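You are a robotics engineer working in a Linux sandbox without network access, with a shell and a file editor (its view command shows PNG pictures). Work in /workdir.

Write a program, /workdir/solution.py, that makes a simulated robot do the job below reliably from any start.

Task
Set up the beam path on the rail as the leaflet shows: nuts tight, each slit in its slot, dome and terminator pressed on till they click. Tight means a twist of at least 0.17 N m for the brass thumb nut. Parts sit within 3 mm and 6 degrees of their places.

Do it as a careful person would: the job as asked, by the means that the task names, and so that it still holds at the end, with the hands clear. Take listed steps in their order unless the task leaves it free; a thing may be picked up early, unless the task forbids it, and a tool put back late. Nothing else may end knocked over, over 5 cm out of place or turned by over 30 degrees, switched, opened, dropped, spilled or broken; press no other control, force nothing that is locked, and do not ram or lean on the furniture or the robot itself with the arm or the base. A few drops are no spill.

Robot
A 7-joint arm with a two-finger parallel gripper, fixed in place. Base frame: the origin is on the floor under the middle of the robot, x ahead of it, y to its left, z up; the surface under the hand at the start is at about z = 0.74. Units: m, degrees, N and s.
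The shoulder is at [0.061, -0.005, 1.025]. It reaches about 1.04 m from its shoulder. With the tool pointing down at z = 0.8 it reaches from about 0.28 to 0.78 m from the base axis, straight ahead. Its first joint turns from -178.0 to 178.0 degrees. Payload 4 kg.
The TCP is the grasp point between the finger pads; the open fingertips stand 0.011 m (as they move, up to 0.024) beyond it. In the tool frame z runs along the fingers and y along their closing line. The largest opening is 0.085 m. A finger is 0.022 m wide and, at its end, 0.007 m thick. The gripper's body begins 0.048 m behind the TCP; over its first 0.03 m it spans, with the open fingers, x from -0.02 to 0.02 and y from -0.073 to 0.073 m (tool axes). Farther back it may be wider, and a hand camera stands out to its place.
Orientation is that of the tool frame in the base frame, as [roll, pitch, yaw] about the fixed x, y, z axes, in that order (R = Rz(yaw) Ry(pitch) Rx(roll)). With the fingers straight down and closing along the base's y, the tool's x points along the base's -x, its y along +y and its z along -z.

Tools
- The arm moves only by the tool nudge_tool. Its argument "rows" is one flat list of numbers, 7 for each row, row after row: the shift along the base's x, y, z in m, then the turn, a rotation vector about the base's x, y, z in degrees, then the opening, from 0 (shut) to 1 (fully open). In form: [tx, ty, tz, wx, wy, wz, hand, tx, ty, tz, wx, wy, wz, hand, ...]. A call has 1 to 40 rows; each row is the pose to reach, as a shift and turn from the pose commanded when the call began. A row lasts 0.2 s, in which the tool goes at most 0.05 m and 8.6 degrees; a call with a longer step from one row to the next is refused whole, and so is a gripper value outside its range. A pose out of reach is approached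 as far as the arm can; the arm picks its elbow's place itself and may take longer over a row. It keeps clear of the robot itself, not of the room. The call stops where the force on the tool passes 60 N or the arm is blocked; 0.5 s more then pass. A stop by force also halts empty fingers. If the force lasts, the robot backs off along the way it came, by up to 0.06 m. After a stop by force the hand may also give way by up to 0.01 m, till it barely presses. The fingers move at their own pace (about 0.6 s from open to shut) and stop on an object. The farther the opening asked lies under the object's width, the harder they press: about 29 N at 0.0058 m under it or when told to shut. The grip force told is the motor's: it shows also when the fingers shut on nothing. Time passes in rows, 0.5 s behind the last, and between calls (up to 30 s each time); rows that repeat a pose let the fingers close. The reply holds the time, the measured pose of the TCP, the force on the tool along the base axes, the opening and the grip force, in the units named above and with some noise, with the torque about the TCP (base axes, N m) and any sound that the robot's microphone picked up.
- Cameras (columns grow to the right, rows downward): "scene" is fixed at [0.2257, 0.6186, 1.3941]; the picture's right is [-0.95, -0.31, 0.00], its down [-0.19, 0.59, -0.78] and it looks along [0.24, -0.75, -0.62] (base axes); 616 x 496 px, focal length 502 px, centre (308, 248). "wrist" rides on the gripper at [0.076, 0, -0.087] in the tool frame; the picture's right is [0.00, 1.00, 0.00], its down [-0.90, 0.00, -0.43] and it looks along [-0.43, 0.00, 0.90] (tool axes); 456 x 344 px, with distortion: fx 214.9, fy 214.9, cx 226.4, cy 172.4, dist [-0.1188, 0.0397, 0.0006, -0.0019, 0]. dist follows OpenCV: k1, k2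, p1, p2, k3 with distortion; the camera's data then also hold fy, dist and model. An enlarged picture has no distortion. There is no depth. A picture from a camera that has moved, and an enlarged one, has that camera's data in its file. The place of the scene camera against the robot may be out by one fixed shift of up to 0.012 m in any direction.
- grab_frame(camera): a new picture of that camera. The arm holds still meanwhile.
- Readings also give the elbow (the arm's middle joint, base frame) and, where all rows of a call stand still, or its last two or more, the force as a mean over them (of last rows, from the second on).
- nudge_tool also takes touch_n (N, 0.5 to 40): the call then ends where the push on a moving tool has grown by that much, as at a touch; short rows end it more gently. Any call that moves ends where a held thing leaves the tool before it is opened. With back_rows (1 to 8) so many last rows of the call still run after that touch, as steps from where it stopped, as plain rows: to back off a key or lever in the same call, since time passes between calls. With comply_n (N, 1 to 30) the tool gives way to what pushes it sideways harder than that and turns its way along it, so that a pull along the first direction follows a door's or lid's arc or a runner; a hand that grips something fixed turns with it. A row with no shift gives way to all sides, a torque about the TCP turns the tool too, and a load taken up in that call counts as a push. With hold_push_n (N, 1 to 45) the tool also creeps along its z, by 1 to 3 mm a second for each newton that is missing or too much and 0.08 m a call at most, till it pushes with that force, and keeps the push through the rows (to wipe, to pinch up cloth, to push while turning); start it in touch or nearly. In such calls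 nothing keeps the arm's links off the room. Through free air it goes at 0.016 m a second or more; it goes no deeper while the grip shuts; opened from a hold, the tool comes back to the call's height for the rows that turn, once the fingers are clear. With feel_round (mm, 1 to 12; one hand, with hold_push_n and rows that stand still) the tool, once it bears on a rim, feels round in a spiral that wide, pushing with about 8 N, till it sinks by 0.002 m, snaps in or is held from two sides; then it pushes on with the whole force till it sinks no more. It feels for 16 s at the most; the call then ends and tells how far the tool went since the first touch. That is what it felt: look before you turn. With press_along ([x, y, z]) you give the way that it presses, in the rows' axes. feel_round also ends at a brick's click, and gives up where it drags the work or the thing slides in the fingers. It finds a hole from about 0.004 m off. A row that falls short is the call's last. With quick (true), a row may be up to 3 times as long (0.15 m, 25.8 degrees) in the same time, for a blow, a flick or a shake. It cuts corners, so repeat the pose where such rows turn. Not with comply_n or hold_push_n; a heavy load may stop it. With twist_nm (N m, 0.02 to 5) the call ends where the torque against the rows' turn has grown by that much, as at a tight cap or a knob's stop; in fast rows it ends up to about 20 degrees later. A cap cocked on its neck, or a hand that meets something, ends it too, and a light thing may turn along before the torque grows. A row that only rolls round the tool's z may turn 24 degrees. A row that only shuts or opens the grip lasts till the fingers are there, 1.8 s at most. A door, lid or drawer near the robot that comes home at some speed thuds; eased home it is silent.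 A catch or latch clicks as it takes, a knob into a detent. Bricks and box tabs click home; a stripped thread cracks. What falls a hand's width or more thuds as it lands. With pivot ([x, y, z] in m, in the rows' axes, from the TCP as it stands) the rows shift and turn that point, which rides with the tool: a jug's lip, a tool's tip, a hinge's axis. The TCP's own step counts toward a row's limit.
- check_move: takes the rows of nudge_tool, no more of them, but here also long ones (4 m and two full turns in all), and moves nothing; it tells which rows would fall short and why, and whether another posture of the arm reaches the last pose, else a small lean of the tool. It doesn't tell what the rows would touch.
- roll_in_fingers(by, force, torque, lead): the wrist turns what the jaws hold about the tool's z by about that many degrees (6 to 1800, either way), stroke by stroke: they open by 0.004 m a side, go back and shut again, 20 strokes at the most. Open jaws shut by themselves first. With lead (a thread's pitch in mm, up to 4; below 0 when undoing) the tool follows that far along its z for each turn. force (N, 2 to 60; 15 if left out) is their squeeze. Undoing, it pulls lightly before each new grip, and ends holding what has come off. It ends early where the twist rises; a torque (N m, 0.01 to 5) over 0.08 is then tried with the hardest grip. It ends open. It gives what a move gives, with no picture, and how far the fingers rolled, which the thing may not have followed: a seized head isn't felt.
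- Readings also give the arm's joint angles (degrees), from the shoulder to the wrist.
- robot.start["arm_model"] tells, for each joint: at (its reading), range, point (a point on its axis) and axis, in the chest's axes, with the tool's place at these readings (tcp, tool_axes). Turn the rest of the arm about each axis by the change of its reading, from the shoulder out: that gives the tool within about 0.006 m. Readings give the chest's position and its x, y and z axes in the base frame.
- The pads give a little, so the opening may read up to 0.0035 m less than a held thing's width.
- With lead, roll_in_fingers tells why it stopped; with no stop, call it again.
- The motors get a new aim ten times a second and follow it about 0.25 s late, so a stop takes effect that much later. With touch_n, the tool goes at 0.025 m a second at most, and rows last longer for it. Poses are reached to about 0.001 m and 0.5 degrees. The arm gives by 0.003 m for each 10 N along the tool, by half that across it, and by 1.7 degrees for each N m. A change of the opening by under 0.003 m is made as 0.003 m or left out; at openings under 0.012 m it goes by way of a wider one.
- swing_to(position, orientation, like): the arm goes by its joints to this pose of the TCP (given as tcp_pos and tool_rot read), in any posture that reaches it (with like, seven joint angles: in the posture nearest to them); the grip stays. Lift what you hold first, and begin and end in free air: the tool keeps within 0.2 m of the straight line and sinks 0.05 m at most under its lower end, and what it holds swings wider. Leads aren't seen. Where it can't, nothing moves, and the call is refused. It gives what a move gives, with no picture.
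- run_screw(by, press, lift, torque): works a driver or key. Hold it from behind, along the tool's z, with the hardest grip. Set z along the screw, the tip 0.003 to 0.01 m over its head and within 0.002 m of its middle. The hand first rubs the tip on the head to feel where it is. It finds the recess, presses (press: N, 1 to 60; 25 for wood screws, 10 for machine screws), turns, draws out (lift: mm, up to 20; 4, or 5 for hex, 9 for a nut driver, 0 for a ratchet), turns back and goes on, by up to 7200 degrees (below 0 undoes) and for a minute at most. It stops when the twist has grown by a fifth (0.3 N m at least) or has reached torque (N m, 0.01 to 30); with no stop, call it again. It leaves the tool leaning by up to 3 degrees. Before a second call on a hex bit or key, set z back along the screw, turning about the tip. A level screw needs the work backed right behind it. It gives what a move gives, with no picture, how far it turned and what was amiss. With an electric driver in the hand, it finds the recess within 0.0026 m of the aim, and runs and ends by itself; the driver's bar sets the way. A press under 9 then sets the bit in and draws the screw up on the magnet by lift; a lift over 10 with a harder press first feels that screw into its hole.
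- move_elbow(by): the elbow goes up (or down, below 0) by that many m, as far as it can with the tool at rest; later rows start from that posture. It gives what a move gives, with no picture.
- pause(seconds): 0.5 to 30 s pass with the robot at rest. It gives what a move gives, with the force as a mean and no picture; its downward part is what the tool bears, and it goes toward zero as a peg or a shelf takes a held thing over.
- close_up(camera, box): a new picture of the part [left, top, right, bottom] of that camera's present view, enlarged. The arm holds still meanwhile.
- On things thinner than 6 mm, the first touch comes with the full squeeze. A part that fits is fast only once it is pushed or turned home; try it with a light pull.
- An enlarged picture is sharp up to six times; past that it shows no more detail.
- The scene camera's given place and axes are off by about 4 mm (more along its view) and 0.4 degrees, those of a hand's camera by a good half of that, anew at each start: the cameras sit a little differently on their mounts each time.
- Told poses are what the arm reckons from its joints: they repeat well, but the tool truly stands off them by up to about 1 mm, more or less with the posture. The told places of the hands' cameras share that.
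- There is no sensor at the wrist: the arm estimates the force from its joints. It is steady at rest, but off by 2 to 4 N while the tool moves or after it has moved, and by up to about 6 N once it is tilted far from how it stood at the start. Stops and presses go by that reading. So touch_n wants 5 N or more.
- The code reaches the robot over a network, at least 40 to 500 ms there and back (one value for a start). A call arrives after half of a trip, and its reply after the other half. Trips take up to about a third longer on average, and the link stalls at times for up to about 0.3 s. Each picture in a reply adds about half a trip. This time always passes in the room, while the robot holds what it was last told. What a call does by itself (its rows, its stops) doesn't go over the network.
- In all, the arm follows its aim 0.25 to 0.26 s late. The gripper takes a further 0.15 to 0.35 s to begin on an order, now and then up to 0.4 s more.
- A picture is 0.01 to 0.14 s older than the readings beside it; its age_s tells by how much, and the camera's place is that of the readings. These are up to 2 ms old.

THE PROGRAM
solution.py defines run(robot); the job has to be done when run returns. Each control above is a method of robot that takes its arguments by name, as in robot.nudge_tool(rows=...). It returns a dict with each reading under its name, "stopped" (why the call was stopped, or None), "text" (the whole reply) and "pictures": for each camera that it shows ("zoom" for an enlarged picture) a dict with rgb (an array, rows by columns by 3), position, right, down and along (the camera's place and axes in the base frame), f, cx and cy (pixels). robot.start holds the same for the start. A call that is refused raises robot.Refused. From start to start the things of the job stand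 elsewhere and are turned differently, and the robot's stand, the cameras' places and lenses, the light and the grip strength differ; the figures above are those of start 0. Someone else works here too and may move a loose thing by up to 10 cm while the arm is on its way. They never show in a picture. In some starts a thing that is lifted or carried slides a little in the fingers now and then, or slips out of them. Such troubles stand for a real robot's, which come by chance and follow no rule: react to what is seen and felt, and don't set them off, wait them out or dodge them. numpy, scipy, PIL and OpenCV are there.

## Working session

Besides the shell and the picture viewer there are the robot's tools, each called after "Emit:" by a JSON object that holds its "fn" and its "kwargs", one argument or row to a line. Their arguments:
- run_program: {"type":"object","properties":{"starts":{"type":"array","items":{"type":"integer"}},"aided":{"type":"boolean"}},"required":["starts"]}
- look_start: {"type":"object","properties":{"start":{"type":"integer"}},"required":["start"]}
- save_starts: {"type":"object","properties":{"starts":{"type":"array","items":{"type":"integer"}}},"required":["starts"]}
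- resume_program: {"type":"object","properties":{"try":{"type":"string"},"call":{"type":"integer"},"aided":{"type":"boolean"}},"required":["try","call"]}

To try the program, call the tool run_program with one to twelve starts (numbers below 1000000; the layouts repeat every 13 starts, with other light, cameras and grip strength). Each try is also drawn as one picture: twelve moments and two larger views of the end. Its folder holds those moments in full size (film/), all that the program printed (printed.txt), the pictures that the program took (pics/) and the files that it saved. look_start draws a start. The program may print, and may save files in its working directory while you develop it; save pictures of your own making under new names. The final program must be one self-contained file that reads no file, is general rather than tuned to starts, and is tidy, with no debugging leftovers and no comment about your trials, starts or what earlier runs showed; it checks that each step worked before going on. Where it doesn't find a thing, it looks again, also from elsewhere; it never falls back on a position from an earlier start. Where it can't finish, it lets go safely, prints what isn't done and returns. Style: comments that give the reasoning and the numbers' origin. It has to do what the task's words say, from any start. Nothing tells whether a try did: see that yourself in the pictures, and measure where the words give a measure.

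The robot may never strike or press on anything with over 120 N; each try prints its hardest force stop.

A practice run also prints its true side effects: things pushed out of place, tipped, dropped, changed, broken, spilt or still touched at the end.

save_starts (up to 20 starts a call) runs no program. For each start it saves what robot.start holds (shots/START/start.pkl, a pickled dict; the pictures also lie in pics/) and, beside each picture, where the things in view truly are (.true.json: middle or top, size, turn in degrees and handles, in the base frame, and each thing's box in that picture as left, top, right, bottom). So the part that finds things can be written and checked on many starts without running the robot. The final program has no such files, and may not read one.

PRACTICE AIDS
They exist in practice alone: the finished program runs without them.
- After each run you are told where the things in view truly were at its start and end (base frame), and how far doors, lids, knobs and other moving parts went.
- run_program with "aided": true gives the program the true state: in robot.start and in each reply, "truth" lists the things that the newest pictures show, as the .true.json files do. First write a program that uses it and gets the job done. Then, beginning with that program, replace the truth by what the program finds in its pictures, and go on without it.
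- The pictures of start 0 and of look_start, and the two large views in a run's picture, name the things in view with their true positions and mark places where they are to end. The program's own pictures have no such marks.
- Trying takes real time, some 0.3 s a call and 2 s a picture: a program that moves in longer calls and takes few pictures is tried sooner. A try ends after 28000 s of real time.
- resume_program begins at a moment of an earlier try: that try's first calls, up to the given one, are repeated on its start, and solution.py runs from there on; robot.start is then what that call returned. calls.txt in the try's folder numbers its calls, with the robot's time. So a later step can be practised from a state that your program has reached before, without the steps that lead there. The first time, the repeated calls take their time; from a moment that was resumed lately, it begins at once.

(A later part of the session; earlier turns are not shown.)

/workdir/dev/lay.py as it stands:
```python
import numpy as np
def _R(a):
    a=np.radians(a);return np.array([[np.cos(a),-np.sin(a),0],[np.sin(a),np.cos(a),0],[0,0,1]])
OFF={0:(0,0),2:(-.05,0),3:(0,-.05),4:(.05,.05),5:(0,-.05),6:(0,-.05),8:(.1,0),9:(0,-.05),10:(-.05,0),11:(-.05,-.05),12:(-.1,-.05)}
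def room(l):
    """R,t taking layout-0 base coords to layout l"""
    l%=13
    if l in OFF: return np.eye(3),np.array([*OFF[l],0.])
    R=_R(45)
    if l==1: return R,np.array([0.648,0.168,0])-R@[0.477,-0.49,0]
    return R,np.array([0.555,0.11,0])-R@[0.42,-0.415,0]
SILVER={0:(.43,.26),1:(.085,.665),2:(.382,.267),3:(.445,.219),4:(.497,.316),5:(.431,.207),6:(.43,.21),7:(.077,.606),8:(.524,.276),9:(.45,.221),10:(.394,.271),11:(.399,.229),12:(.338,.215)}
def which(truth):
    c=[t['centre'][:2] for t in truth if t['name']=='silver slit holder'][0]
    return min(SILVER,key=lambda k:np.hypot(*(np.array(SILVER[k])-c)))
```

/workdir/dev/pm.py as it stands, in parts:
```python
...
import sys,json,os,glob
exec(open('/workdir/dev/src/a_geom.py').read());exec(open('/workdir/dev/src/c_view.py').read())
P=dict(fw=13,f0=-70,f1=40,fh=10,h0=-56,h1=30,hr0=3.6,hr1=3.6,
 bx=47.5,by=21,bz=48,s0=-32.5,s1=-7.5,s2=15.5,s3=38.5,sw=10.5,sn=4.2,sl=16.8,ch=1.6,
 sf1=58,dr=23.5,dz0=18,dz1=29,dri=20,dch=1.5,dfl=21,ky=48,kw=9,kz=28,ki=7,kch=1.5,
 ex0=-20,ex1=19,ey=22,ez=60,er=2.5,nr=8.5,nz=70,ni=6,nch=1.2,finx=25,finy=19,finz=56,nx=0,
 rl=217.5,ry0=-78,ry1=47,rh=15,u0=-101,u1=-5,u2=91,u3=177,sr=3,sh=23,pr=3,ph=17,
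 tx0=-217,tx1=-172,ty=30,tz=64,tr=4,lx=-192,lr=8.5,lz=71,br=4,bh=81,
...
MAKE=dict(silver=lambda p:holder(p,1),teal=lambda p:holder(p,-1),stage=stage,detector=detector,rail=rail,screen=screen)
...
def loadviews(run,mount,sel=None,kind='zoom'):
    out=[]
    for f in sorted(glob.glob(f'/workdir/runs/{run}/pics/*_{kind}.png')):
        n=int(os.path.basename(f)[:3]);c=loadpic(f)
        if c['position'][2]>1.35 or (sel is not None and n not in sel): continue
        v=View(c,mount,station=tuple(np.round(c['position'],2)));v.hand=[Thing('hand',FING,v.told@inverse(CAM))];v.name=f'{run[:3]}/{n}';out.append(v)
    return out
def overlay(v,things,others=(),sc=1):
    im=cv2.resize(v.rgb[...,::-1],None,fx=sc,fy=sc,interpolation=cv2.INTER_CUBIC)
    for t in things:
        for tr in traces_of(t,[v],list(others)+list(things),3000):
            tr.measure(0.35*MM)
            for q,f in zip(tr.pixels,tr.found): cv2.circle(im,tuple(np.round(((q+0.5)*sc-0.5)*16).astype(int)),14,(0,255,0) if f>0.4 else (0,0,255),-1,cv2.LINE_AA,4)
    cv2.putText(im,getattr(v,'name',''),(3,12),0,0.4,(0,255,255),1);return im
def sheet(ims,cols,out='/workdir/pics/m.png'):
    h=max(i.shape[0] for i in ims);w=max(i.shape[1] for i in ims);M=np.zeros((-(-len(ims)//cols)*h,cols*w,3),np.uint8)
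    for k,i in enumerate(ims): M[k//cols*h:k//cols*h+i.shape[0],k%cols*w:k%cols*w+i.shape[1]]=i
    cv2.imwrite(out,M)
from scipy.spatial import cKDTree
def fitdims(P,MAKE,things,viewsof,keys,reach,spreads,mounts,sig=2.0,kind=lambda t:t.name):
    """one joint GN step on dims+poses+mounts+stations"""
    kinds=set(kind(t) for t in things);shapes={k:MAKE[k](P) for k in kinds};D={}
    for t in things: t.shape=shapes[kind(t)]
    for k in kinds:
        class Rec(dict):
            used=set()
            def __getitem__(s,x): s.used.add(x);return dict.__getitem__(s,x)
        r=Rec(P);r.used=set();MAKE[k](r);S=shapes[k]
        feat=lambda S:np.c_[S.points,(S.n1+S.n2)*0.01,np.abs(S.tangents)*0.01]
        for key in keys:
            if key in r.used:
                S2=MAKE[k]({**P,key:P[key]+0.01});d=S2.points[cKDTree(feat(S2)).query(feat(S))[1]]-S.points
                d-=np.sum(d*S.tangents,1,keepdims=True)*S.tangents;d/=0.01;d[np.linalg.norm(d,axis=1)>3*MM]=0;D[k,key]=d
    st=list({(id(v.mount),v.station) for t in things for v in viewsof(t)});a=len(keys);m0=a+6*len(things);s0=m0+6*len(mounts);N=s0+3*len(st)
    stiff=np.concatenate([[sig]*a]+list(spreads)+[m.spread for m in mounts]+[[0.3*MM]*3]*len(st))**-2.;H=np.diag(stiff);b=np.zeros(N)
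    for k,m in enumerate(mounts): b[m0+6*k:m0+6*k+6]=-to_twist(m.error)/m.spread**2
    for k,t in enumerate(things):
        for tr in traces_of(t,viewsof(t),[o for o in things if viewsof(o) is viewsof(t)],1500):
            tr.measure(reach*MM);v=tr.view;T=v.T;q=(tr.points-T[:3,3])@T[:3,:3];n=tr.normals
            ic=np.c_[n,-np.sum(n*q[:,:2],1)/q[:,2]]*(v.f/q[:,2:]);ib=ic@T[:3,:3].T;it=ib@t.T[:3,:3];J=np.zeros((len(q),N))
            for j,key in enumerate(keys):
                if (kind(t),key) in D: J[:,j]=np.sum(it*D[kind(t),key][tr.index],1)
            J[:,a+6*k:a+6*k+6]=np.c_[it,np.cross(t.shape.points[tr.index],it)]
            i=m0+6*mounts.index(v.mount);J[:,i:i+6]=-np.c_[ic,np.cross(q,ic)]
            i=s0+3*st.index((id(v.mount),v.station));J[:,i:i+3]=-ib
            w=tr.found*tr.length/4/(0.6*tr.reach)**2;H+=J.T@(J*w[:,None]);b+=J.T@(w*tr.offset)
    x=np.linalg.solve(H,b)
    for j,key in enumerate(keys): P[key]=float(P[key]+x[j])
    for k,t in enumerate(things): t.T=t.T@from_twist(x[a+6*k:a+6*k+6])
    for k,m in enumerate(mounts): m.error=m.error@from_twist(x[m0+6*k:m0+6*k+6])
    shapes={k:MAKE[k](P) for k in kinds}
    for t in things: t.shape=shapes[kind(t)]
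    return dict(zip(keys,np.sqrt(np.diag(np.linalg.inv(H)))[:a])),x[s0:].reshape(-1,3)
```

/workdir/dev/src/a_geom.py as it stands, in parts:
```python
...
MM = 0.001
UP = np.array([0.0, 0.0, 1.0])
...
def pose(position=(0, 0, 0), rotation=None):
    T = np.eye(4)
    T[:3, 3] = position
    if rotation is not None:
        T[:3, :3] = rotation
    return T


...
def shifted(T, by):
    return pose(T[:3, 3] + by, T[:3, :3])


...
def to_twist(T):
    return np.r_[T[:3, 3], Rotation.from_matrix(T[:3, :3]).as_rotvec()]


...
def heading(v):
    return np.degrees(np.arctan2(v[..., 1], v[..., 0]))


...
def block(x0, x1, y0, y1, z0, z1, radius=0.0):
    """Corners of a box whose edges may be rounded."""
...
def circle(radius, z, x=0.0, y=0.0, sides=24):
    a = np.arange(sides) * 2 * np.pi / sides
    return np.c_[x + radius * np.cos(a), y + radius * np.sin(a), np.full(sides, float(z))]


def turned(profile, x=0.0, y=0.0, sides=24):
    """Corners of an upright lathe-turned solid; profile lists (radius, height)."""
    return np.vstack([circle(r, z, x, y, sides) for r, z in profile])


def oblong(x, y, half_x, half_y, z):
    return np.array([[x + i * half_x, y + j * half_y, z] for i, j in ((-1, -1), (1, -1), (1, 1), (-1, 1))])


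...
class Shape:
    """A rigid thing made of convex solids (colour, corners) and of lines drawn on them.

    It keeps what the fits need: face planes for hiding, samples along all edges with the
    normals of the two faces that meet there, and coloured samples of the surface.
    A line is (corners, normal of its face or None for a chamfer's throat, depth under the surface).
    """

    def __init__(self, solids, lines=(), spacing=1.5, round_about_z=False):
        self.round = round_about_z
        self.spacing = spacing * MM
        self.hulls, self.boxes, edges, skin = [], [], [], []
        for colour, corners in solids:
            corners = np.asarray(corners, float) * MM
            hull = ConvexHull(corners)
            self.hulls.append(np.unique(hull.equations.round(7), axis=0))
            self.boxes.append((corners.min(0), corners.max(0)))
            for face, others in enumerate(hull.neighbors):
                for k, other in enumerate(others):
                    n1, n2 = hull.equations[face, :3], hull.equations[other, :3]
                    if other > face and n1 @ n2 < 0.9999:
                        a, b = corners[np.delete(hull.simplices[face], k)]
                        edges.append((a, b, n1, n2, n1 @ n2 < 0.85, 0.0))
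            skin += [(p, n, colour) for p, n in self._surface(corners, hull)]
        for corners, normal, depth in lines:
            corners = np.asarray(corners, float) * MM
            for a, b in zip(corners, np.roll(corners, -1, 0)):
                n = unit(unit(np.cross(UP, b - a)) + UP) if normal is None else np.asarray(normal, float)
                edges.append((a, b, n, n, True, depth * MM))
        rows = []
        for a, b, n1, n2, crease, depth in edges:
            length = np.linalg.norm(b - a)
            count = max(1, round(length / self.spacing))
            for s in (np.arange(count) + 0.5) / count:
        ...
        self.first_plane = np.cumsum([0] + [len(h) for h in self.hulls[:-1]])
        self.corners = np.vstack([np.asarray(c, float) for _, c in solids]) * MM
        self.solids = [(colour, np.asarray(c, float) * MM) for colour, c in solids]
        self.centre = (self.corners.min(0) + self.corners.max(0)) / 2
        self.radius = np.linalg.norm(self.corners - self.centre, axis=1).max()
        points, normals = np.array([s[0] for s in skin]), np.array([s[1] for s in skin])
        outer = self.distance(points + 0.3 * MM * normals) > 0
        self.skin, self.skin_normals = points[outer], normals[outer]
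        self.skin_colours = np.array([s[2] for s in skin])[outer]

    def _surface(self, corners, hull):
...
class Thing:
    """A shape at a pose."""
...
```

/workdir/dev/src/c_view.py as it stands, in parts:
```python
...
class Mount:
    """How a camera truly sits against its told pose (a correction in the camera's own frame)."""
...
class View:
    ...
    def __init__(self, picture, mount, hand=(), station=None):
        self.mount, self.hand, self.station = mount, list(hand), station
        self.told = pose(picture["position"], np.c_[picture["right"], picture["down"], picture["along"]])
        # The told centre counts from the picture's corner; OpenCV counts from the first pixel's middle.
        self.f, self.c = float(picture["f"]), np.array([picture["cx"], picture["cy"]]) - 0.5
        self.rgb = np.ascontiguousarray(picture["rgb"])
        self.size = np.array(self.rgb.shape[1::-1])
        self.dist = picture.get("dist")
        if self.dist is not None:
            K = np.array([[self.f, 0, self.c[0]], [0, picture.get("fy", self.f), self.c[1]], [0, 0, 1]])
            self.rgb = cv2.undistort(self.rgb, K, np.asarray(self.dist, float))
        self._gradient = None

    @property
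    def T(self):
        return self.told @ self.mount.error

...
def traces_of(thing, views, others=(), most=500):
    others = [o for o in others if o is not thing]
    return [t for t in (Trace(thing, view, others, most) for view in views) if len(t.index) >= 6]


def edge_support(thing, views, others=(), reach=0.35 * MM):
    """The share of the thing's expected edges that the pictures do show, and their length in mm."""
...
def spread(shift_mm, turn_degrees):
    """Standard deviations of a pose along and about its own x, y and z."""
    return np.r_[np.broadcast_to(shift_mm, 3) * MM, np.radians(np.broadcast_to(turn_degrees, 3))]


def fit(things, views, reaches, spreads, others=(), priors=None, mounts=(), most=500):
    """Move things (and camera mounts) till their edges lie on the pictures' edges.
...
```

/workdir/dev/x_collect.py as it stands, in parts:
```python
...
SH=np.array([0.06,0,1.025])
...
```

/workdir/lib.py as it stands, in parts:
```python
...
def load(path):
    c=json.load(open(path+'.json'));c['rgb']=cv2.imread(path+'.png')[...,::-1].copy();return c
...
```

View /workdir/pics/m.png

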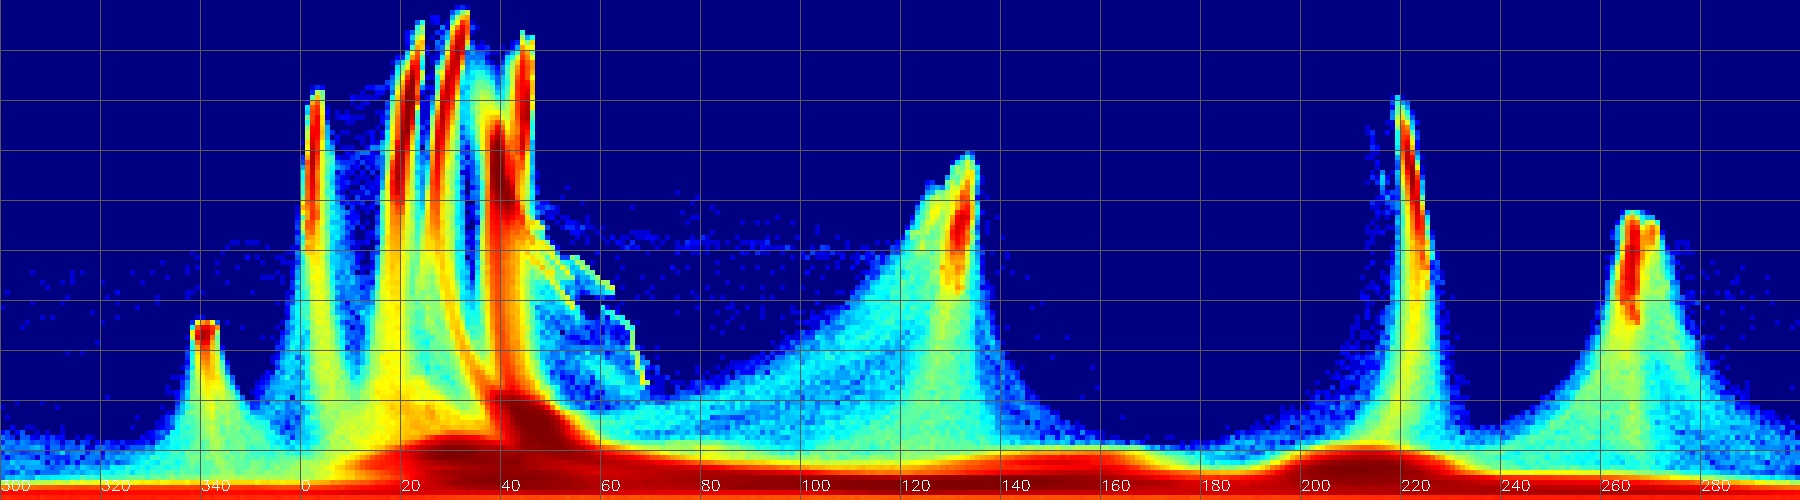

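```bash
cd /workdir/dev
cat >> pm.py <<'E'

P.update(pt=3,pw=14,pb=0,cz0=32,ct=4.5,cy=15,cr=1,wy=10,w0=13,w1=22, ot=7,oct=8,owy=10,ow0=8,ow1=26,
 kr=7,kh=6,hr=12.4,hh=15,hc=0.6,nb=3.6, mr=17.8,mh=14,mc=0.8,md=11.5,
 d0=12,d1=12,dh1=19,d2=8.5,dh2=25,dh3=27,di=9, qr=3.8,qh=8,tb=7.5,th=28,tc=1.5,
 ax=111,ay=100,ah=8,r0=30,r1=86,rw=20,ry=76,ryc=0,rz=24,gx=-76,g0=-73,gp=49,gr=2.3,gh=16,ox=-27,oy=-54,orr=7.5,oh=18,oi=4.8,rs=4,rsw=8.5,rsl=16,rp=40)
def slit(p,colour,wide=False):
    t,c,wy,w0,w1=(p['ot'],p['oct'],p['owy'],p['ow0'],p['ow1']) if wide else (p['pt'],p['ct'],p['wy'],p['w0'],p['w1'])
    S=Shape([(colour,block(-c,c,-p['cy'],p['cy'],p['cz0'],46,p['cr'])),('grey',block(-t,t,-p['pw'],p['pw'],p['pb'],p['cz0']))],
      patches=[('dark',[[s*t,-wy,w0],[s*t,wy,w0],[s*t,wy,w1],[s*t,-wy,w1]],[s,0,0]) for s in (1,-1)])
    return S
def nut(p):
    r,c,h=p['hr'],p['hc'],p['hh']
    return Shape([('brass',turned([(r-c,p['kh']),(r,p['kh']+c),(r,h-c),(r-c,h)],sides=32)),('brass',turned([(p['kr']-c,0),(p['kr'],c),(p['kr'],p['kh'])]))],
       patches=[('bore',circle(p['nb'],h,sides=12),UP),('bore',circle(p['nb'],0,sides=12),-UP)],round_about_z=True)
def powder(p):
    r,c,h=p['mr'],p['mc'],p['mh']
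    return Shape([('grey',turned([(r-c,0),(r,c),(r,h-c),(r-c,h)],sides=36))],patches=[('pink',circle(p['md'],h),UP)],round_about_z=True)
def dome(p):
    return Shape([('amber',turned([(p['d0'],0),(p['d1'],p['dh1']),(p['d2'],p['dh2']),(2,p['dh3'])],sides=32))],[(circle(p['di'],0),-UP,0)],round_about_z=True)
def terminator(p):
    r,c=p['tb'],p['tc']
    return Shape([('dark',turned([(r-0.6,p['qh']),(r,p['qh']+0.6),(r,p['th']-c),(r-c,p['th'])])),('brass',turned([(p['qr']-0.7,0),(p['qr'],0.7),(p['qr'],p['qh'])],sides=16))],spacing=1.2,round_about_z=True)
def tray(p):
    s=[('cream',block(-p['ax'],p['ax'],-p['ay'],p['ay'],0,p['ah']))];l=[]
    for x in (p['r0'],p['r1']):
        s.append(('grey',block(x-p['rw'],x+p['rw'],p['ryc']-p['ry'],p['ryc']+p['ry'],p['ah'],p['rz'])))
        for i in range(4): l.append((oblong(x,p['ryc']+(1.5-i)*p['rp'],p['rsl'],p['rsw'] if i==1 else p['rs'],p['rz']),UP,0))
    for i in range(4): s.append(('grey',turned([(p['gr'],p['ah']),(p['gr'],p['gh'])],p['gx'],p['g0']+i*p['gp'],10)))
    s.append(('grey',turned([(p['orr'],p['ah']),(p['orr'],p['oh'])],p['ox'],p['oy'],16)));l.append((circle(p['oi'],p['oh'],p['ox'],p['oy'],12),UP,0))
    return Shape(s,l,3)
for c_ in 'red yellow blue green white purple'.split(): MAKE[c_]=lambda p,c_=c_:slit(p,c_)
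MAKE.update(orange=lambda p:slit(p,'orange',True),nut=nut,powder=powder,dome=dome,terminator=terminator,tray=tray)
from lay import *
RUN={l:('005' if l in(0,1,7) else '006')+'_start%d'%l for l in range(13)}
E
python - <<'E'
s=open('src/a_geom.py').read()
s=s.replace('''    """A rigid thing made of convex solids (colour, corners) and of lines drawn on them.
''','''    """A rigid thing made of convex solids (colour, corners) with lines and patches drawn on them.
''')
s=s.replace('''depth under the surface).
    """

    def __init__(self, solids, lines=(), spacing=1.5, round_about_z=False):
''','''depth under the surface);
    a patch is (colour, corners, normal of its face).
    """

    def __init__(self, solids, lines=(), spacing=1.5, patches=(), round_about_z=False):
''')
s=s.replace("        for corners, normal, depth in lines:\n","        for corners, normal, depth in list(lines) + [(c, n, 0.0) for _, c, n in patches]:\n")
s=s.replace('''        self.skin_colours = np.array([s[2] for s in skin])[outer]
''','''        self.skin_colours = np.array([s[2] for s in skin], object)[outer]
        for colour, corners, normal in patches:
            slab = ConvexHull(np.vstack([np.add(corners, np.multiply(normal, d)) for d in (-0.5, 0.5)]) * MM).equations
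            self.skin_colours[(self.skin @ slab[:, :3].T + slab[:, 3]).max(1) < 0] = colour
''')
open('src/a_geom.py','w').write(s)
E
cat > t4.py <<'E'
from pm import *
l=int(sys.argv[1]);m=Mount(2.3*MM,.25);V=loadviews(RUN[l],m);R,t=room(l)
T=Thing('tray',tray(P),pose(R@[0.4465,-0.471,0.74]+t,R))
sheet([overlay(v,[T]) for v in V],6);im=cv2.imread('../pics/m.png');cv2.imwrite('../pics/m.png',cv2.resize(im,None,fx=.7,fy=.7,interpolation=cv2.INTER_AREA))
E
python t4.py 8
```

```text
(no output)
```

View /workdir/pics/m.png

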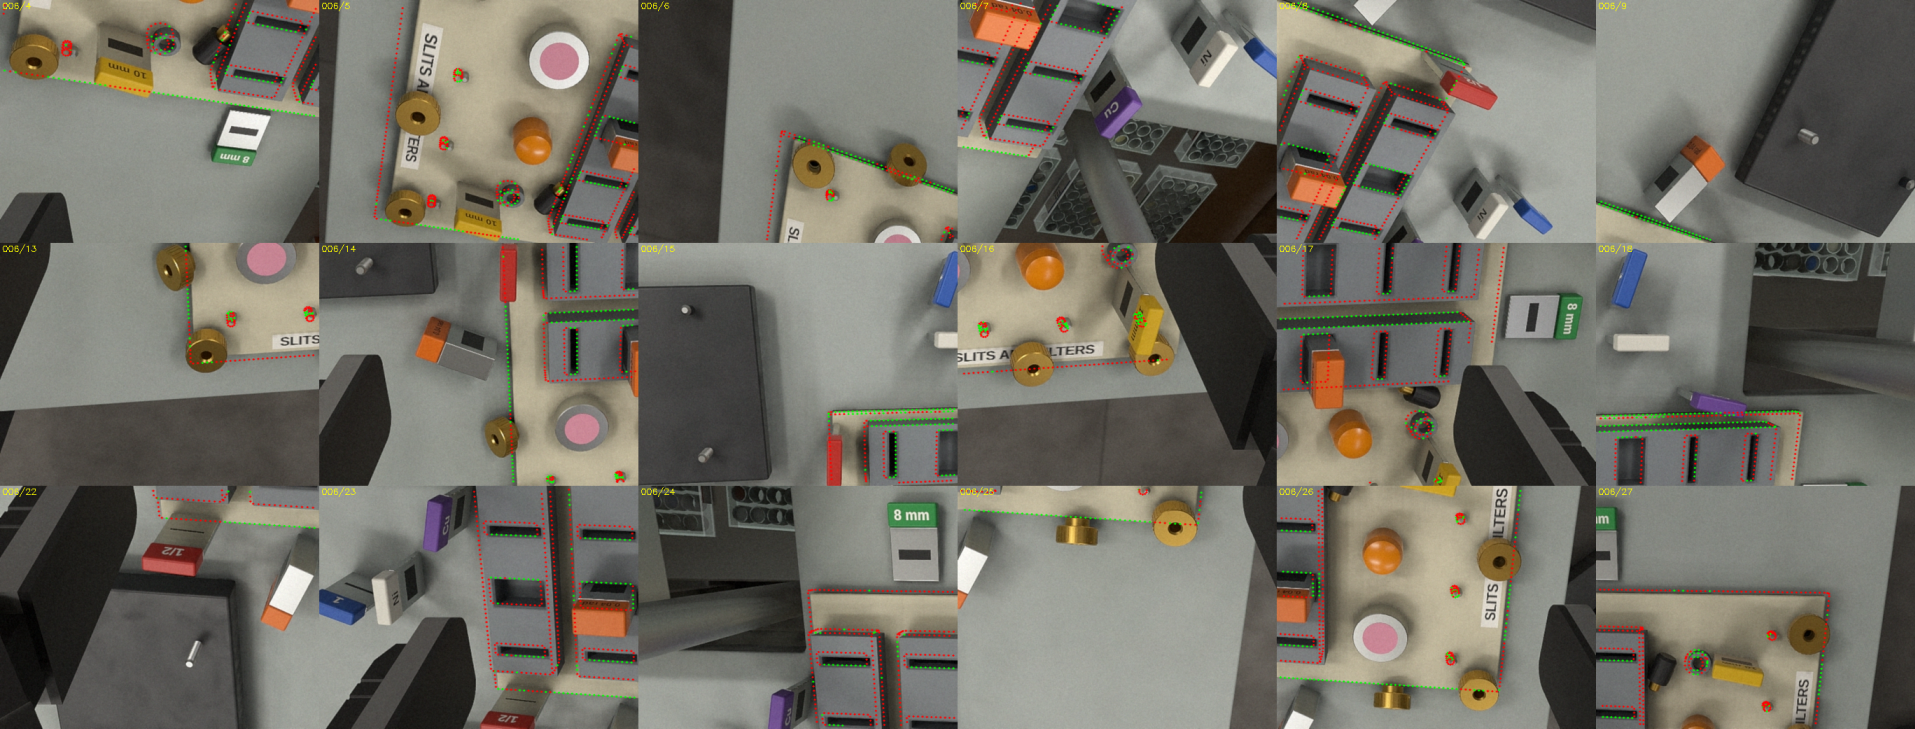

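```bash
cd /workdir/dev; export OMP_NUM_THREADS=1 OPENBLAS_NUM_THREADS=1; cat > t4.py <<'E'
from pm import *
import pickle
np.set_printoptions(precision=2,suppress=True,linewidth=200)
P.update(ax=107,gx=-74)
th=[];VV={};ms=[]
for l in range(13):
    m=Mount(2.3*MM,.25);V=loadviews(RUN[l],m);R,t=room(l);ms.append(m)
    T=Thing('tray',tray(P),pose(R@[0.45,-0.471,0.74]+t,R));th.append(T);VV[id(T)]=V
keys='ax ay r0 r1 rw ry ryc rz gx g0 gp gr gh ox oy orr oh oi rs rsw rsl rp'.split()
for r in (4,3,3,2,2,1.5,1,1,.8,.6,.6,.5,.5):
    fitdims(P,MAKE,th,lambda t:VV[id(t)],keys,r,[spread((3,3,.001),(.001,.001,2))]*13,ms)
print({k:round(P[k],1) for k in keys})
for l,t in enumerate(th):
    R,tt=room(l);print(l,(t.T[:3,3]-tt)@R*1000,round(heading(t.T[:3,0]),2),to_twist(ms[l].error)*[1e3,1e3,1e3,57,57,57],np.round(edge_support(t,VV[id(t)],[],0.6*MM),2))
pickle.dump((P,[t.T for t in th],[m.error for m in ms]),open('t4.pkl','wb'))
T=th[8];V=VV[id(T)]
sheet([overlay(V[i],[T]) for i in (0,1,3,4,7,10,11,13,14,15,16,17)],4)
E
time python t4.py
```

```text
{'ax': 109.9, 'ay': 99.5, 'r0': 26.7, 'r1': 82.8, 'rw': 20.9, 'ry': 75.9, 'ryc': -0.1, 'rz': 24.6, 'gx': -76.8, 'g0': -76.9, 'gp': 49.8, 'gr': 0.0, 'gh': 11.0, 'ox': -30.4, 'oy': -55.3, 'orr': 8.0, 'oh': 15.7, 'oi': 4.8, 'rs': 2.6, 'rsw': 8.7, 'rsl': 15.8, 'rp': 39.9}
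0 [ 449.39 -469.47  740.  ] -0.81 [ 4.23 -1.48 -3.14  0.03 -0.38  0.72] [    0.61 11944.79]
1 [ 450.75 -470.14  740.  ] 44.2 [-0.16 -0.42 -1.94  0.02 -0.59  0.71] [    0.52 11892.53]
2 [ 450.49 -469.11  740.  ] -0.51 [ 0.23  0.55 -2.98 -0.01 -0.18  0.5 ] [    0.67 11535.25]
3 [ 449.11 -469.88  740.  ] 0.0 [ 0.79  2.08 -3.63  0.08 -0.07  0.3 ] [    0.74 11595.73]
4 [ 450.46 -469.3   740.  ] -0.78 [ 4.02 -2.27  0.93 -0.35 -0.64  0.6 ] [    0.63 11874.91]
5 [ 450.13 -469.59  740.  ] -0.27 [ 0.93 -2.02  0.69 -0.26 -0.04  0.36] [    0.6  11728.98]
6 [ 450.72 -469.17  740.  ] -0.16 [ 3.39  0.36  1.16 -0.19  0.12  0.01] [    0.75 11556.52]
7 [ 449.91 -469.78  740.  ] 44.43 [-0.02 -0.53 -1.25  0.03 -0.27  0.05] [    0.68 11948.53]
8 [ 450.5  -469.51  740.  ] -0.89 [ 0.65 -2.9  -1.3  -0.19 -0.56  0.79] [    0.57 11496.76]
9 [ 450.55 -469.58  740.  ] -0.2 [-1.31 -2.75  3.87  0.08 -0.18  0.24] [    0.69 11779.79]
10 [ 450.47 -469.63  740.  ] -0.23 [ 1.03  0.83 -1.98  0.03 -0.05  0.38] [    0.74 11494.04]
11 [ 449.93 -469.49  740.  ] -0.63 [ 1.15 -0.53 -3.03  0.04 -0.4   0.6 ] [    0.67 11500.92]
12 [ 450.52 -469.87  740.  ] -0.43 [ 2.24 -1.6  -4.   -0.08 -0.32  0.47] [    0.71 11524.14]
real	0m21.364s
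user	0m20.447s
sys	0m0.908s
```

View /workdir/pics/m.png

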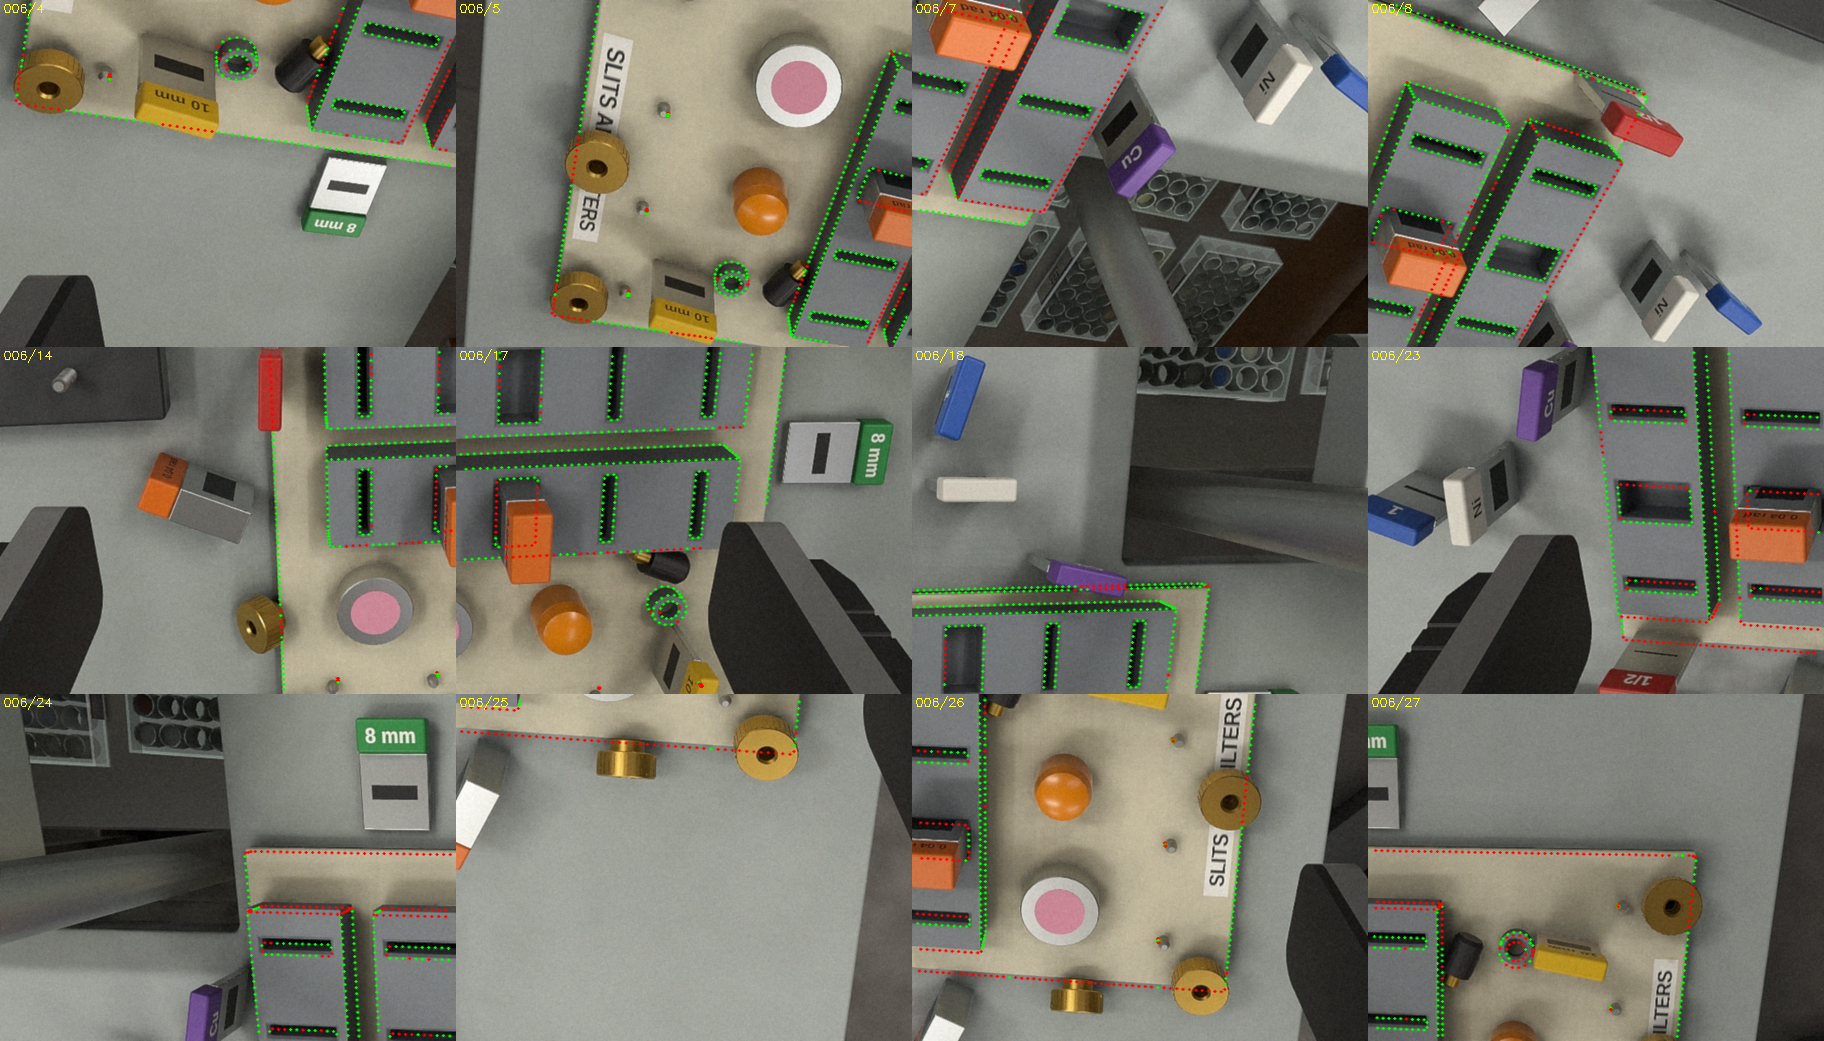

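```bash
cd /workdir/dev; export OMP_NUM_THREADS=1 OPENBLAS_NUM_THREADS=1; sed -i 's/\[\[0.3\*MM\]\*3\]\*len(st))/[[STN*MM]*3]*len(st))/; s/^from scipy.spatial import cKDTree/from scipy.spatial import cKDTree\nSTN=0.5/' pm.py
python - <<'E'
s=open('pm.py').read()
# keep station shifts persistently in the views
s=s.replace("    for k,t in enumerate(things):\n        for tr in traces_of(t,viewsof(t)","    for k,x in enumerate(st): b[s0+3*k:s0+3*k+3]=-SH.get(x,np.zeros(3))/(STN*MM)**2\n    for k,t in enumerate(things):\n        for tr in traces_of(t,viewsof(t)")
s=s.replace("    shapes={k:MAKE[k](P) for k in kinds}\n    for t in things: t.shape=shapes[kind(t)]\n    return","    for k,y in enumerate(st): SH[y]=SH.get(y,np.zeros(3))+x[s0+3*k:s0+3*k+3]\n    for t in things:\n        for v in viewsof(t): v.shift=SH[id(v.mount),v.station]\n    shapes={k:MAKE[k](P) for k in kinds}\n    for t in things: t.shape=shapes[kind(t)]\n    return")
s=s.replace("STN=0.5","STN=0.5;SH={}")
open('pm.py','w').write(s)
s=open('src/c_view.py').read()
s=s.replace("        return self.told @ self.mount.error","        return shifted(self.told @ self.mount.error, self.shift)").replace("        self._gradient = None\n","        self._gradient, self.shift = None, np.zeros(3)\n",1)
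open('src/c_view.py','w').write(s)
E
cat > t4.py <<'E'
from pm import *
import pickle
np.set_printoptions(precision=2,suppress=True,linewidth=200)
P.update(pickle.load(open('t4.pkl','rb'))[0]);P.update(gr=2.3,gh=16,gx=-76,g0=-75,gp=50)
th=[];VV={};ms=[]
for l in range(13):
    m=Mount(2.3*MM,.25);V=loadviews(RUN[l],m);R,t=room(l);ms.append(m)
    T=Thing('tray',tray(P),pose(R@[0.45,-0.47,0.74]+t,R));th.append(T);VV[id(T)]=V
keys='ax ay r0 r1 rw ry ryc rz gx g0 gp gh ox oy orr oh oi rs rsw rsl rp'.split()
for r in (4,3,3,2,2,1.5,1.5,1,1,1,.8,.8,.6,.6,.5,.5,.4,.4):
    fitdims(P,MAKE,th,lambda t:VV[id(t)],keys if r<1.6 else [],r,[spread((3,3,.001),(.001,.001,2))]*13,ms)
print({k:round(P[k],1) for k in keys})
for l,t in enumerate(th):
    R,tt=room(l);print(l,(t.T[:3,3]-tt)@R*1000,round(heading(t.T[:3,0]),2),to_twist(ms[l].error)*[1e3,1e3,1e3,57,57,57],np.round(edge_support(t,VV[id(t)],[],0.6*MM)[0],2),np.array([v.shift@R for v in VV[id(t)][::6]]).ravel()*1000)
pickle.dump((P,[t.T for t in th],[m.error for m in ms]),open('t4b.pkl','wb'))
E
time python t4.py
```

```text
{'ax': 109.7, 'ay': 99.2, 'r0': 26.5, 'r1': 82.5, 'rw': 20.9, 'ry': 75.7, 'ryc': -0.2, 'rz': 24.4, 'gx': -76.1, 'g0': -74.2, 'gp': 49.7, 'gh': 16.9, 'ox': -30.3, 'oy': -55.2, 'orr': 8.0, 'oh': 15.6, 'oi': 4.7, 'rs': 2.6, 'rsw': 8.7, 'rsl': 15.7, 'rp': 39.8}
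0 [ 449.52 -469.3   740.  ] -0.83 [ 4.42 -1.25 -1.92  0.07 -0.43  0.7 ] 0.73 [-0.41 -0.26 -0.21  0.61 -0.25 -0.26 -0.19  0.51  0.47]
1 [ 450.7  -470.09  740.  ] 44.15 [ 0.38 -0.07 -0.98  0.08 -0.67  0.71] 0.7 [-0.78 -0.32 -0.34  0.96 -0.43  0.08 -0.19  0.75  0.07]
2 [ 450.63 -468.98  740.  ] -0.49 [ 0.3   0.21 -1.81 -0.04 -0.19  0.48] 0.73 [-0.43 -0.22 -0.38  0.52 -0.28  0.46 -0.09  0.51 -0.07]
3 [ 449.02 -469.39  740.  ] -0.46 [ 1.7   1.61 -2.48  0.02 -0.26  0.74] 0.77 [-0.51 -0.24  0.28  0.68 -0.43 -0.08 -0.17  0.67 -0.11]
4 [ 450.63 -469.42  740.  ] -0.59 [ 3.28 -1.38  2.11 -0.2  -0.52  0.46] 0.76 [-0.05 -0.4  -0.67  0.71 -0.41  0.05 -0.18  0.69  0.15]
5 [ 450.08 -469.51  740.  ] -0.51 [ 2.45 -2.13  1.63 -0.29 -0.28  0.5 ] 0.71 [-0.59 -0.27 -0.43  0.74 -0.64 -0.19 -0.16  0.92  0.4 ]
6 [ 450.72 -468.73  740.  ] -0.4 [ 3.73  0.24  2.37 -0.19  0.04  0.23] 0.79 [-0.26 -0.24 -0.03  0.47 -0.27  0.37 -0.22  0.51 -0.44]
7 [ 449.91 -469.27  740.  ] 44.12 [ 0.15 -0.74  0.18  0.   -0.34  0.32] 0.73 [-0.38 -0.58 -0.58  0.75 -0.02  0.35 -0.36  0.6   0.15]
8 [ 450.55 -469.99  740.  ] -0.64 [ 1.02 -2.02  0.02 -0.12 -0.61  0.53] 0.75 [-0.49 -0.19 -0.98  0.58 -0.67  0.46 -0.09  0.86  0.34]
9 [ 450.64 -469.45  740.  ] -0.22 [-0.98 -2.99  4.9   0.05 -0.23  0.25] 0.75 [-0.46 -0.12 -0.36  0.43 -0.49  0.16  0.04  0.61 -0.17]
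10 [ 450.52 -469.34  740.  ] -0.41 [ 1.47  0.53 -0.74 -0.01 -0.14  0.55] 0.78 [-0.41 -0.24 -0.08  0.55 -0.24  0.23 -0.14  0.48 -0.15]
11 [ 450.04 -469.36  740.  ] -0.77 [ 1.48 -1.11 -1.92 -0.04 -0.45  0.72] 0.73 [-0.59  0.    0.06  0.53 -0.46 -0.02  0.06  0.46 -0.1 ]
12 [ 450.63 -469.77  740.  ] -0.48 [ 2.47 -2.03 -2.81 -0.13 -0.37  0.51] 0.74 [-0.23 -0.03 -0.34  0.43 -0.47  0.28  0.03  0.46  0.17]
real	0m26.960s
user	0m26.020s
sys	0m0.929s
```

```bash
cd /workdir/dev; export OMP_NUM_THREADS=1 OPENBLAS_NUM_THREADS=1; cat > t5.py <<'E'
from pm import *
import pickle
np.set_printoptions(precision=2,suppress=True,linewidth=200)
P0,Ts,Es=pickle.load(open('t4b.pkl','rb'));P.update(P0);S=tray(P)
# per station: free 6-dof camera correction against a tray fixed at its nominal place
for l in (0,2,3,6,9,10,12):
    out=[]
    for s in range(3):
        m=Mount(8*MM,2);m.error=Es[l].copy();V=loadviews(RUN[l],m)[6*s:6*s+6];R,t=room(l)
        T=Thing('tray',S,pose(R@[0.45,-0.47,0.74]+t,R))
        fit([T],V,(3,2,1.5,1,1,.7,.5,.5,.4,.4),[spread(.001,.001)],mounts=[m])
        print(l,s,to_twist(m.error)*[1e3,1e3,1e3,57,57,57],np.round(edge_support(T,V,[],0.4*MM)[0],2),'along',V[0].told[:3,2],'right',V[0].told[:3,0])
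E
time python t5.py
```

```text
0 0 [ 0.16 -0.2  -1.54  0.22  0.27  0.16] 0.68 along [ 0.36 -0.6  -0.72] right [0.92 0.36 0.16]
0 1 [ 3.4  -1.71 -1.97  0.08 -0.18 -0.07] 0.75 along [-0.42 -0.08 -0.9 ] right [ 0.18 -0.98  0.  ]
0 2 [ 2.51 -1.51 -2.44  0.05 -0.13 -0.06] 0.76 along [ 0.15  0.4  -0.9 ] right [-0.94  0.34 -0.  ]
2 0 [-3.11  2.01 -1.12  0.15  0.18  0.13] 0.72 along [ 0.27 -0.63 -0.73] right [0.96 0.19 0.19]
2 1 [ 0.25  0.29 -1.87 -0.14 -0.02  0.05] 0.72 along [-0.43 -0.   -0.9 ] right [ 0.01 -1.    0.  ]
2 2 [-0.23 -0.16 -2.19  0.03  0.01  0.04] 0.74 along [ 0.15  0.4  -0.9 ] right [-0.94  0.34 -0.  ]
3 0 [-0.57  2.47 -2.16  0.05  0.17  0.52] 0.72 along [ 0.27 -0.63 -0.73] right [0.96 0.19 0.19]
3 1 [ 0.82  0.6  -2.78  0.01 -0.05  0.33] 0.79 along [-0.4   0.15 -0.9 ] right [-0.34 -0.94 -0.01]
3 2 [ 0.81  2.41 -2.31  0.14 -0.2   0.26] 0.79 along [ 0.14  0.4  -0.9 ] right [-0.94  0.34  0.  ]
6 0 [ 0.84  2.11  2.99 -0.05  0.34 -0.05] 0.79 along [ 0.27 -0.63 -0.73] right [0.96 0.2  0.19]
6 1 [ 4.38 -0.24  2.35 -0.36  0.19 -0.09] 0.78 along [-0.41  0.15 -0.9 ] right [-0.34 -0.94 -0.  ]
6 2 [ 4.36 -0.22  2.25 -0.06  0.07 -0.17] 0.8 along [ 0.15  0.41 -0.9 ] right [-0.94  0.34  0.  ]
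9 0 [-3.13 -1.89  5.23  0.19 -0.06  0.09] 0.74 along [ 0.27 -0.63 -0.73] right [0.96 0.2  0.19]
9 1 [-0.4  -3.66  4.93 -0.1  -0.15  0.08] 0.73 along [-0.41  0.15 -0.9 ] right [-0.34 -0.94 -0.  ]
9 2 [-0.54 -2.55  4.89  0.17 -0.19  0.05] 0.75 along [ 0.15  0.4  -0.9 ] right [-0.94  0.34 -0.  ]
10 0 [-1.48  1.67 -0.46  0.1   0.19  0.28] 0.76 along [ 0.27 -0.63 -0.73] right [0.96 0.19 0.19]
10 1 [ 1.36  0.7  -0.79 -0.05 -0.01  0.16] 0.76 along [-0.43 -0.   -0.9 ] right [-0. -1.  0.]
10 2 [ 1.11  0.4  -0.88  0.06  0.04  0.18] 0.8 along [ 0.15  0.4  -0.9 ] right [-0.94  0.34 -0.  ]
12 0 [-0.78 -0.24 -2.68  0.14  0.03  0.19] 0.72 along [ 0.17 -0.66 -0.73] right [0.98 0.02 0.21]
12 1 [ 2.15 -1.93 -2.77 -0.2  -0.25  0.07] 0.73 along [-0.43  0.   -0.9 ] right [ 0. -1. -0.]
12 2 [ 1.96 -2.34 -3.07 -0.15 -0.16  0.1 ] 0.76 along [ 0.22  0.37 -0.9 ] right [-0.87  0.5   0.  ]
real	0m7.670s
user	0m7.552s
sys	0m0.100s
```

```bash
cd /workdir/dev; export OMP_NUM_THREADS=1 OPENBLAS_NUM_THREADS=1; python - <<'E'
s=open('pm.py').read()
s=s.replace("w=tr.found*tr.length/4/(0.6*tr.reach)**2;","w=tr.found*tr.length/4;w=w/(1+w.sum()/SAT)/(0.6*tr.reach)**2;").replace("STN=0.5;","SAT=15;STN=0.4;")
open('pm.py','w').write(s)
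E
time python t4.py
```

```text
{'ax': 109.8, 'ay': 99.4, 'r0': 26.6, 'r1': 82.6, 'rw': 20.9, 'ry': 75.9, 'ryc': -0.1, 'rz': 24.5, 'gx': -76.2, 'g0': -74.3, 'gp': 49.7, 'gh': 16.7, 'ox': -30.3, 'oy': -55.2, 'orr': 8.0, 'oh': 15.8, 'oi': 4.8, 'rs': 2.6, 'rsw': 8.7, 'rsl': 15.7, 'rp': 39.8}
0 [ 449.56 -469.67  740.  ] -0.2 [ 2.47 -1.24 -2.37  0.08 -0.09  0.14] 0.73 [-0.02 -0.17 -0.2   0.2   0.05 -0.21 -0.18  0.12  0.48]
1 [ 450.83 -470.48  740.  ] 44.95 [-2.04  0.03 -1.46  0.08 -0.26  0.04] 0.7 [-0.25 -0.06 -0.18  0.25 -0.16  0.08  0.    0.22  0.06]
2 [ 450.71 -469.16  740.  ] -0.08 [-1.1   0.29 -2.25 -0.04  0.05  0.12] 0.73 [-0.1  -0.19 -0.35  0.21  0.01  0.37 -0.12  0.18  0.05]
3 [ 449.25 -469.65  740.  ] 0.12 [ 0.22  1.85 -2.77  0.03  0.02  0.22] 0.76 [-0.01 -0.05  0.17  0.08  0.05 -0.09 -0.07  0.01  0.03]
4 [ 450.61 -469.66  740.  ] -0.09 [ 1.78 -1.56  1.77 -0.24 -0.25  0.02] 0.75 [ 0.05 -0.17 -0.53  0.21 -0.05  0.2  -0.15  0.23  0.3 ]
5 [ 450.27 -469.77  740.  ] 0.05 [ 0.97 -1.67  1.29 -0.24 -0.01  0.  ] 0.7 [-0.14 -0.12 -0.42  0.21 -0.18 -0.12 -0.07  0.3   0.45]
6 [ 450.84 -468.89  740.  ] -0.09 [ 2.54  0.48  2.03 -0.17  0.25 -0.03] 0.79 [ 0.01 -0.15 -0.01  0.16  0.04  0.26 -0.17  0.11 -0.26]
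7 [ 449.97 -469.58  740.  ] 44.53 [-1.47 -0.89 -0.24 -0.02 -0.07 -0.04] 0.73 [-0.14 -0.42 -0.43  0.43  0.12  0.26 -0.28  0.31  0.17]
8 [ 450.5  -470.34  740.  ] -0.09 [-0.96 -1.99 -0.33 -0.13 -0.31  0.04] 0.74 [-0.1  -0.05 -0.86  0.07 -0.3   0.29  0.03  0.35  0.49]
9 [ 450.76 -469.62  740.  ] 0.1 [-2.07 -2.8   4.53  0.06 -0.04 -0.03] 0.75 [-0.16 -0.02 -0.31  0.09 -0.19  0.13  0.07  0.21 -0.02]
10 [ 450.61 -469.54  740.  ] 0.05 [-0.    0.62 -1.18  0.    0.12  0.15] 0.77 [-0.05 -0.18 -0.06  0.2   0.07  0.15 -0.15  0.11 -0.02]
11 [ 450.07 -469.58  740.  ] -0.09 [-0.69 -0.72 -2.28  0.   -0.09  0.14] 0.72 [-0.14 -0.07  0.02  0.18 -0.02  0.02 -0.05  0.09  0.  ]
12 [ 450.6  -469.99  740.  ] 0.01 [ 0.93 -1.75 -3.35 -0.09 -0.09  0.09] 0.74 [-0.05  0.07 -0.19  0.13 -0.07  0.25 -0.06  0.13  0.18]
real	0m28.831s
user	0m27.829s
sys	0m0.976s
```

```bash
cd /workdir/dev; export OMP_NUM_THREADS=1 OPENBLAS_NUM_THREADS=1; cat ../runs/007_start0/calls.txt | sed -n 20,50p | cut -c1-170; tail -25 x_close.py
```

```text
20 25.9 s nudge_tool
21 25.9 s grab_frame
22 26.0 s close_up
23 27.6 s nudge_tool
24 27.7 s grab_frame
25 27.8 s close_up
26 29.2 s nudge_tool
27 29.3 s grab_frame
28 29.4 s close_up
29 34.7 s swing_to
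30 36.5 s nudge_tool
31 36.6 s grab_frame
32 36.7 s close_up
33 36.8 s close_up
34 36.9 s close_up
35 38.7 s nudge_tool
36 38.7 s grab_frame
37 38.9 s close_up
38 39.0 s close_up
39 39.1 s close_up
40 40.5 s nudge_tool
41 40.6 s grab_frame
42 40.7 s close_up
43 40.8 s close_up
44 40.9 s close_up
                for P in ([0.445,-0.345,0.75],[0.371,-0.42,0.755],[0.367,-0.488,0.771],[0.477,-0.5,0.78]): zoom(robot,'wrist',c,np.array(P),0.085)
        c=at(robot,[0.42,-0.6,0],170,0.86,0.08)
        for P in ([0.44,-0.62,0.75],[0.5,-0.62,0.755],[0.42,-0.58,0.755]): zoom(robot,'wrist',c,np.array(P),0.085)
    if l==6:
        for az in (60,160,-100):
            c=at(robot,[0.44,-0.38,0],az,0.85,0.1)
            if c:
                for P in ([0.455,-0.345,0.75],[0.479,-0.375,0.744],[0.42,-0.465,0.755],[0.342,-0.427,0.755]): zoom(robot,'wrist',c,np.array(P),0.085)
        for az in (150,-130):
            c=at(robot,[0.32,-0.53,0],az,0.85,0.08)
            if c:
                for P in ([0.31,-0.54,0.75],[0.41,-0.59,0.755],[0.396,-0.555,0.771]): zoom(robot,'wrist',c,np.array(P),0.08)
    if l==0:
        for az in (-100,170,100):
            c=at(robot,[0.59,0.11,0],az,0.9,0.13,0)
            if c:
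                for P in ([0.60,0.062,0.828],[0.595,0.156,0.815],[0.523,0.208,0.775],[0.45,0.157,0.765]): zoom(robot,'wrist',c,np.array(P),0.08)
        for az in (90,0):
            R=Rz(az+180+17)@DOWN;p=np.array([0.4,0.0,0.95]);goto(robot,p,R)
            for g in (1,0.35,0):
                robot.nudge_tool(rows=[0,0,0,0,0,0,g]*2)
                c=robot.grab_frame(camera='scene')['pictures']['scene'];zoom(robot,'scene',c,p+[0,0,0.1],0.36)
                if az==0:
                    r=robot.close_up(camera='wrist',box=[110,170,346,344]);print(r.get('grip_width'),list(r))
                    robot.close_up(camera='wrist',box=[170,185,284,271])
```

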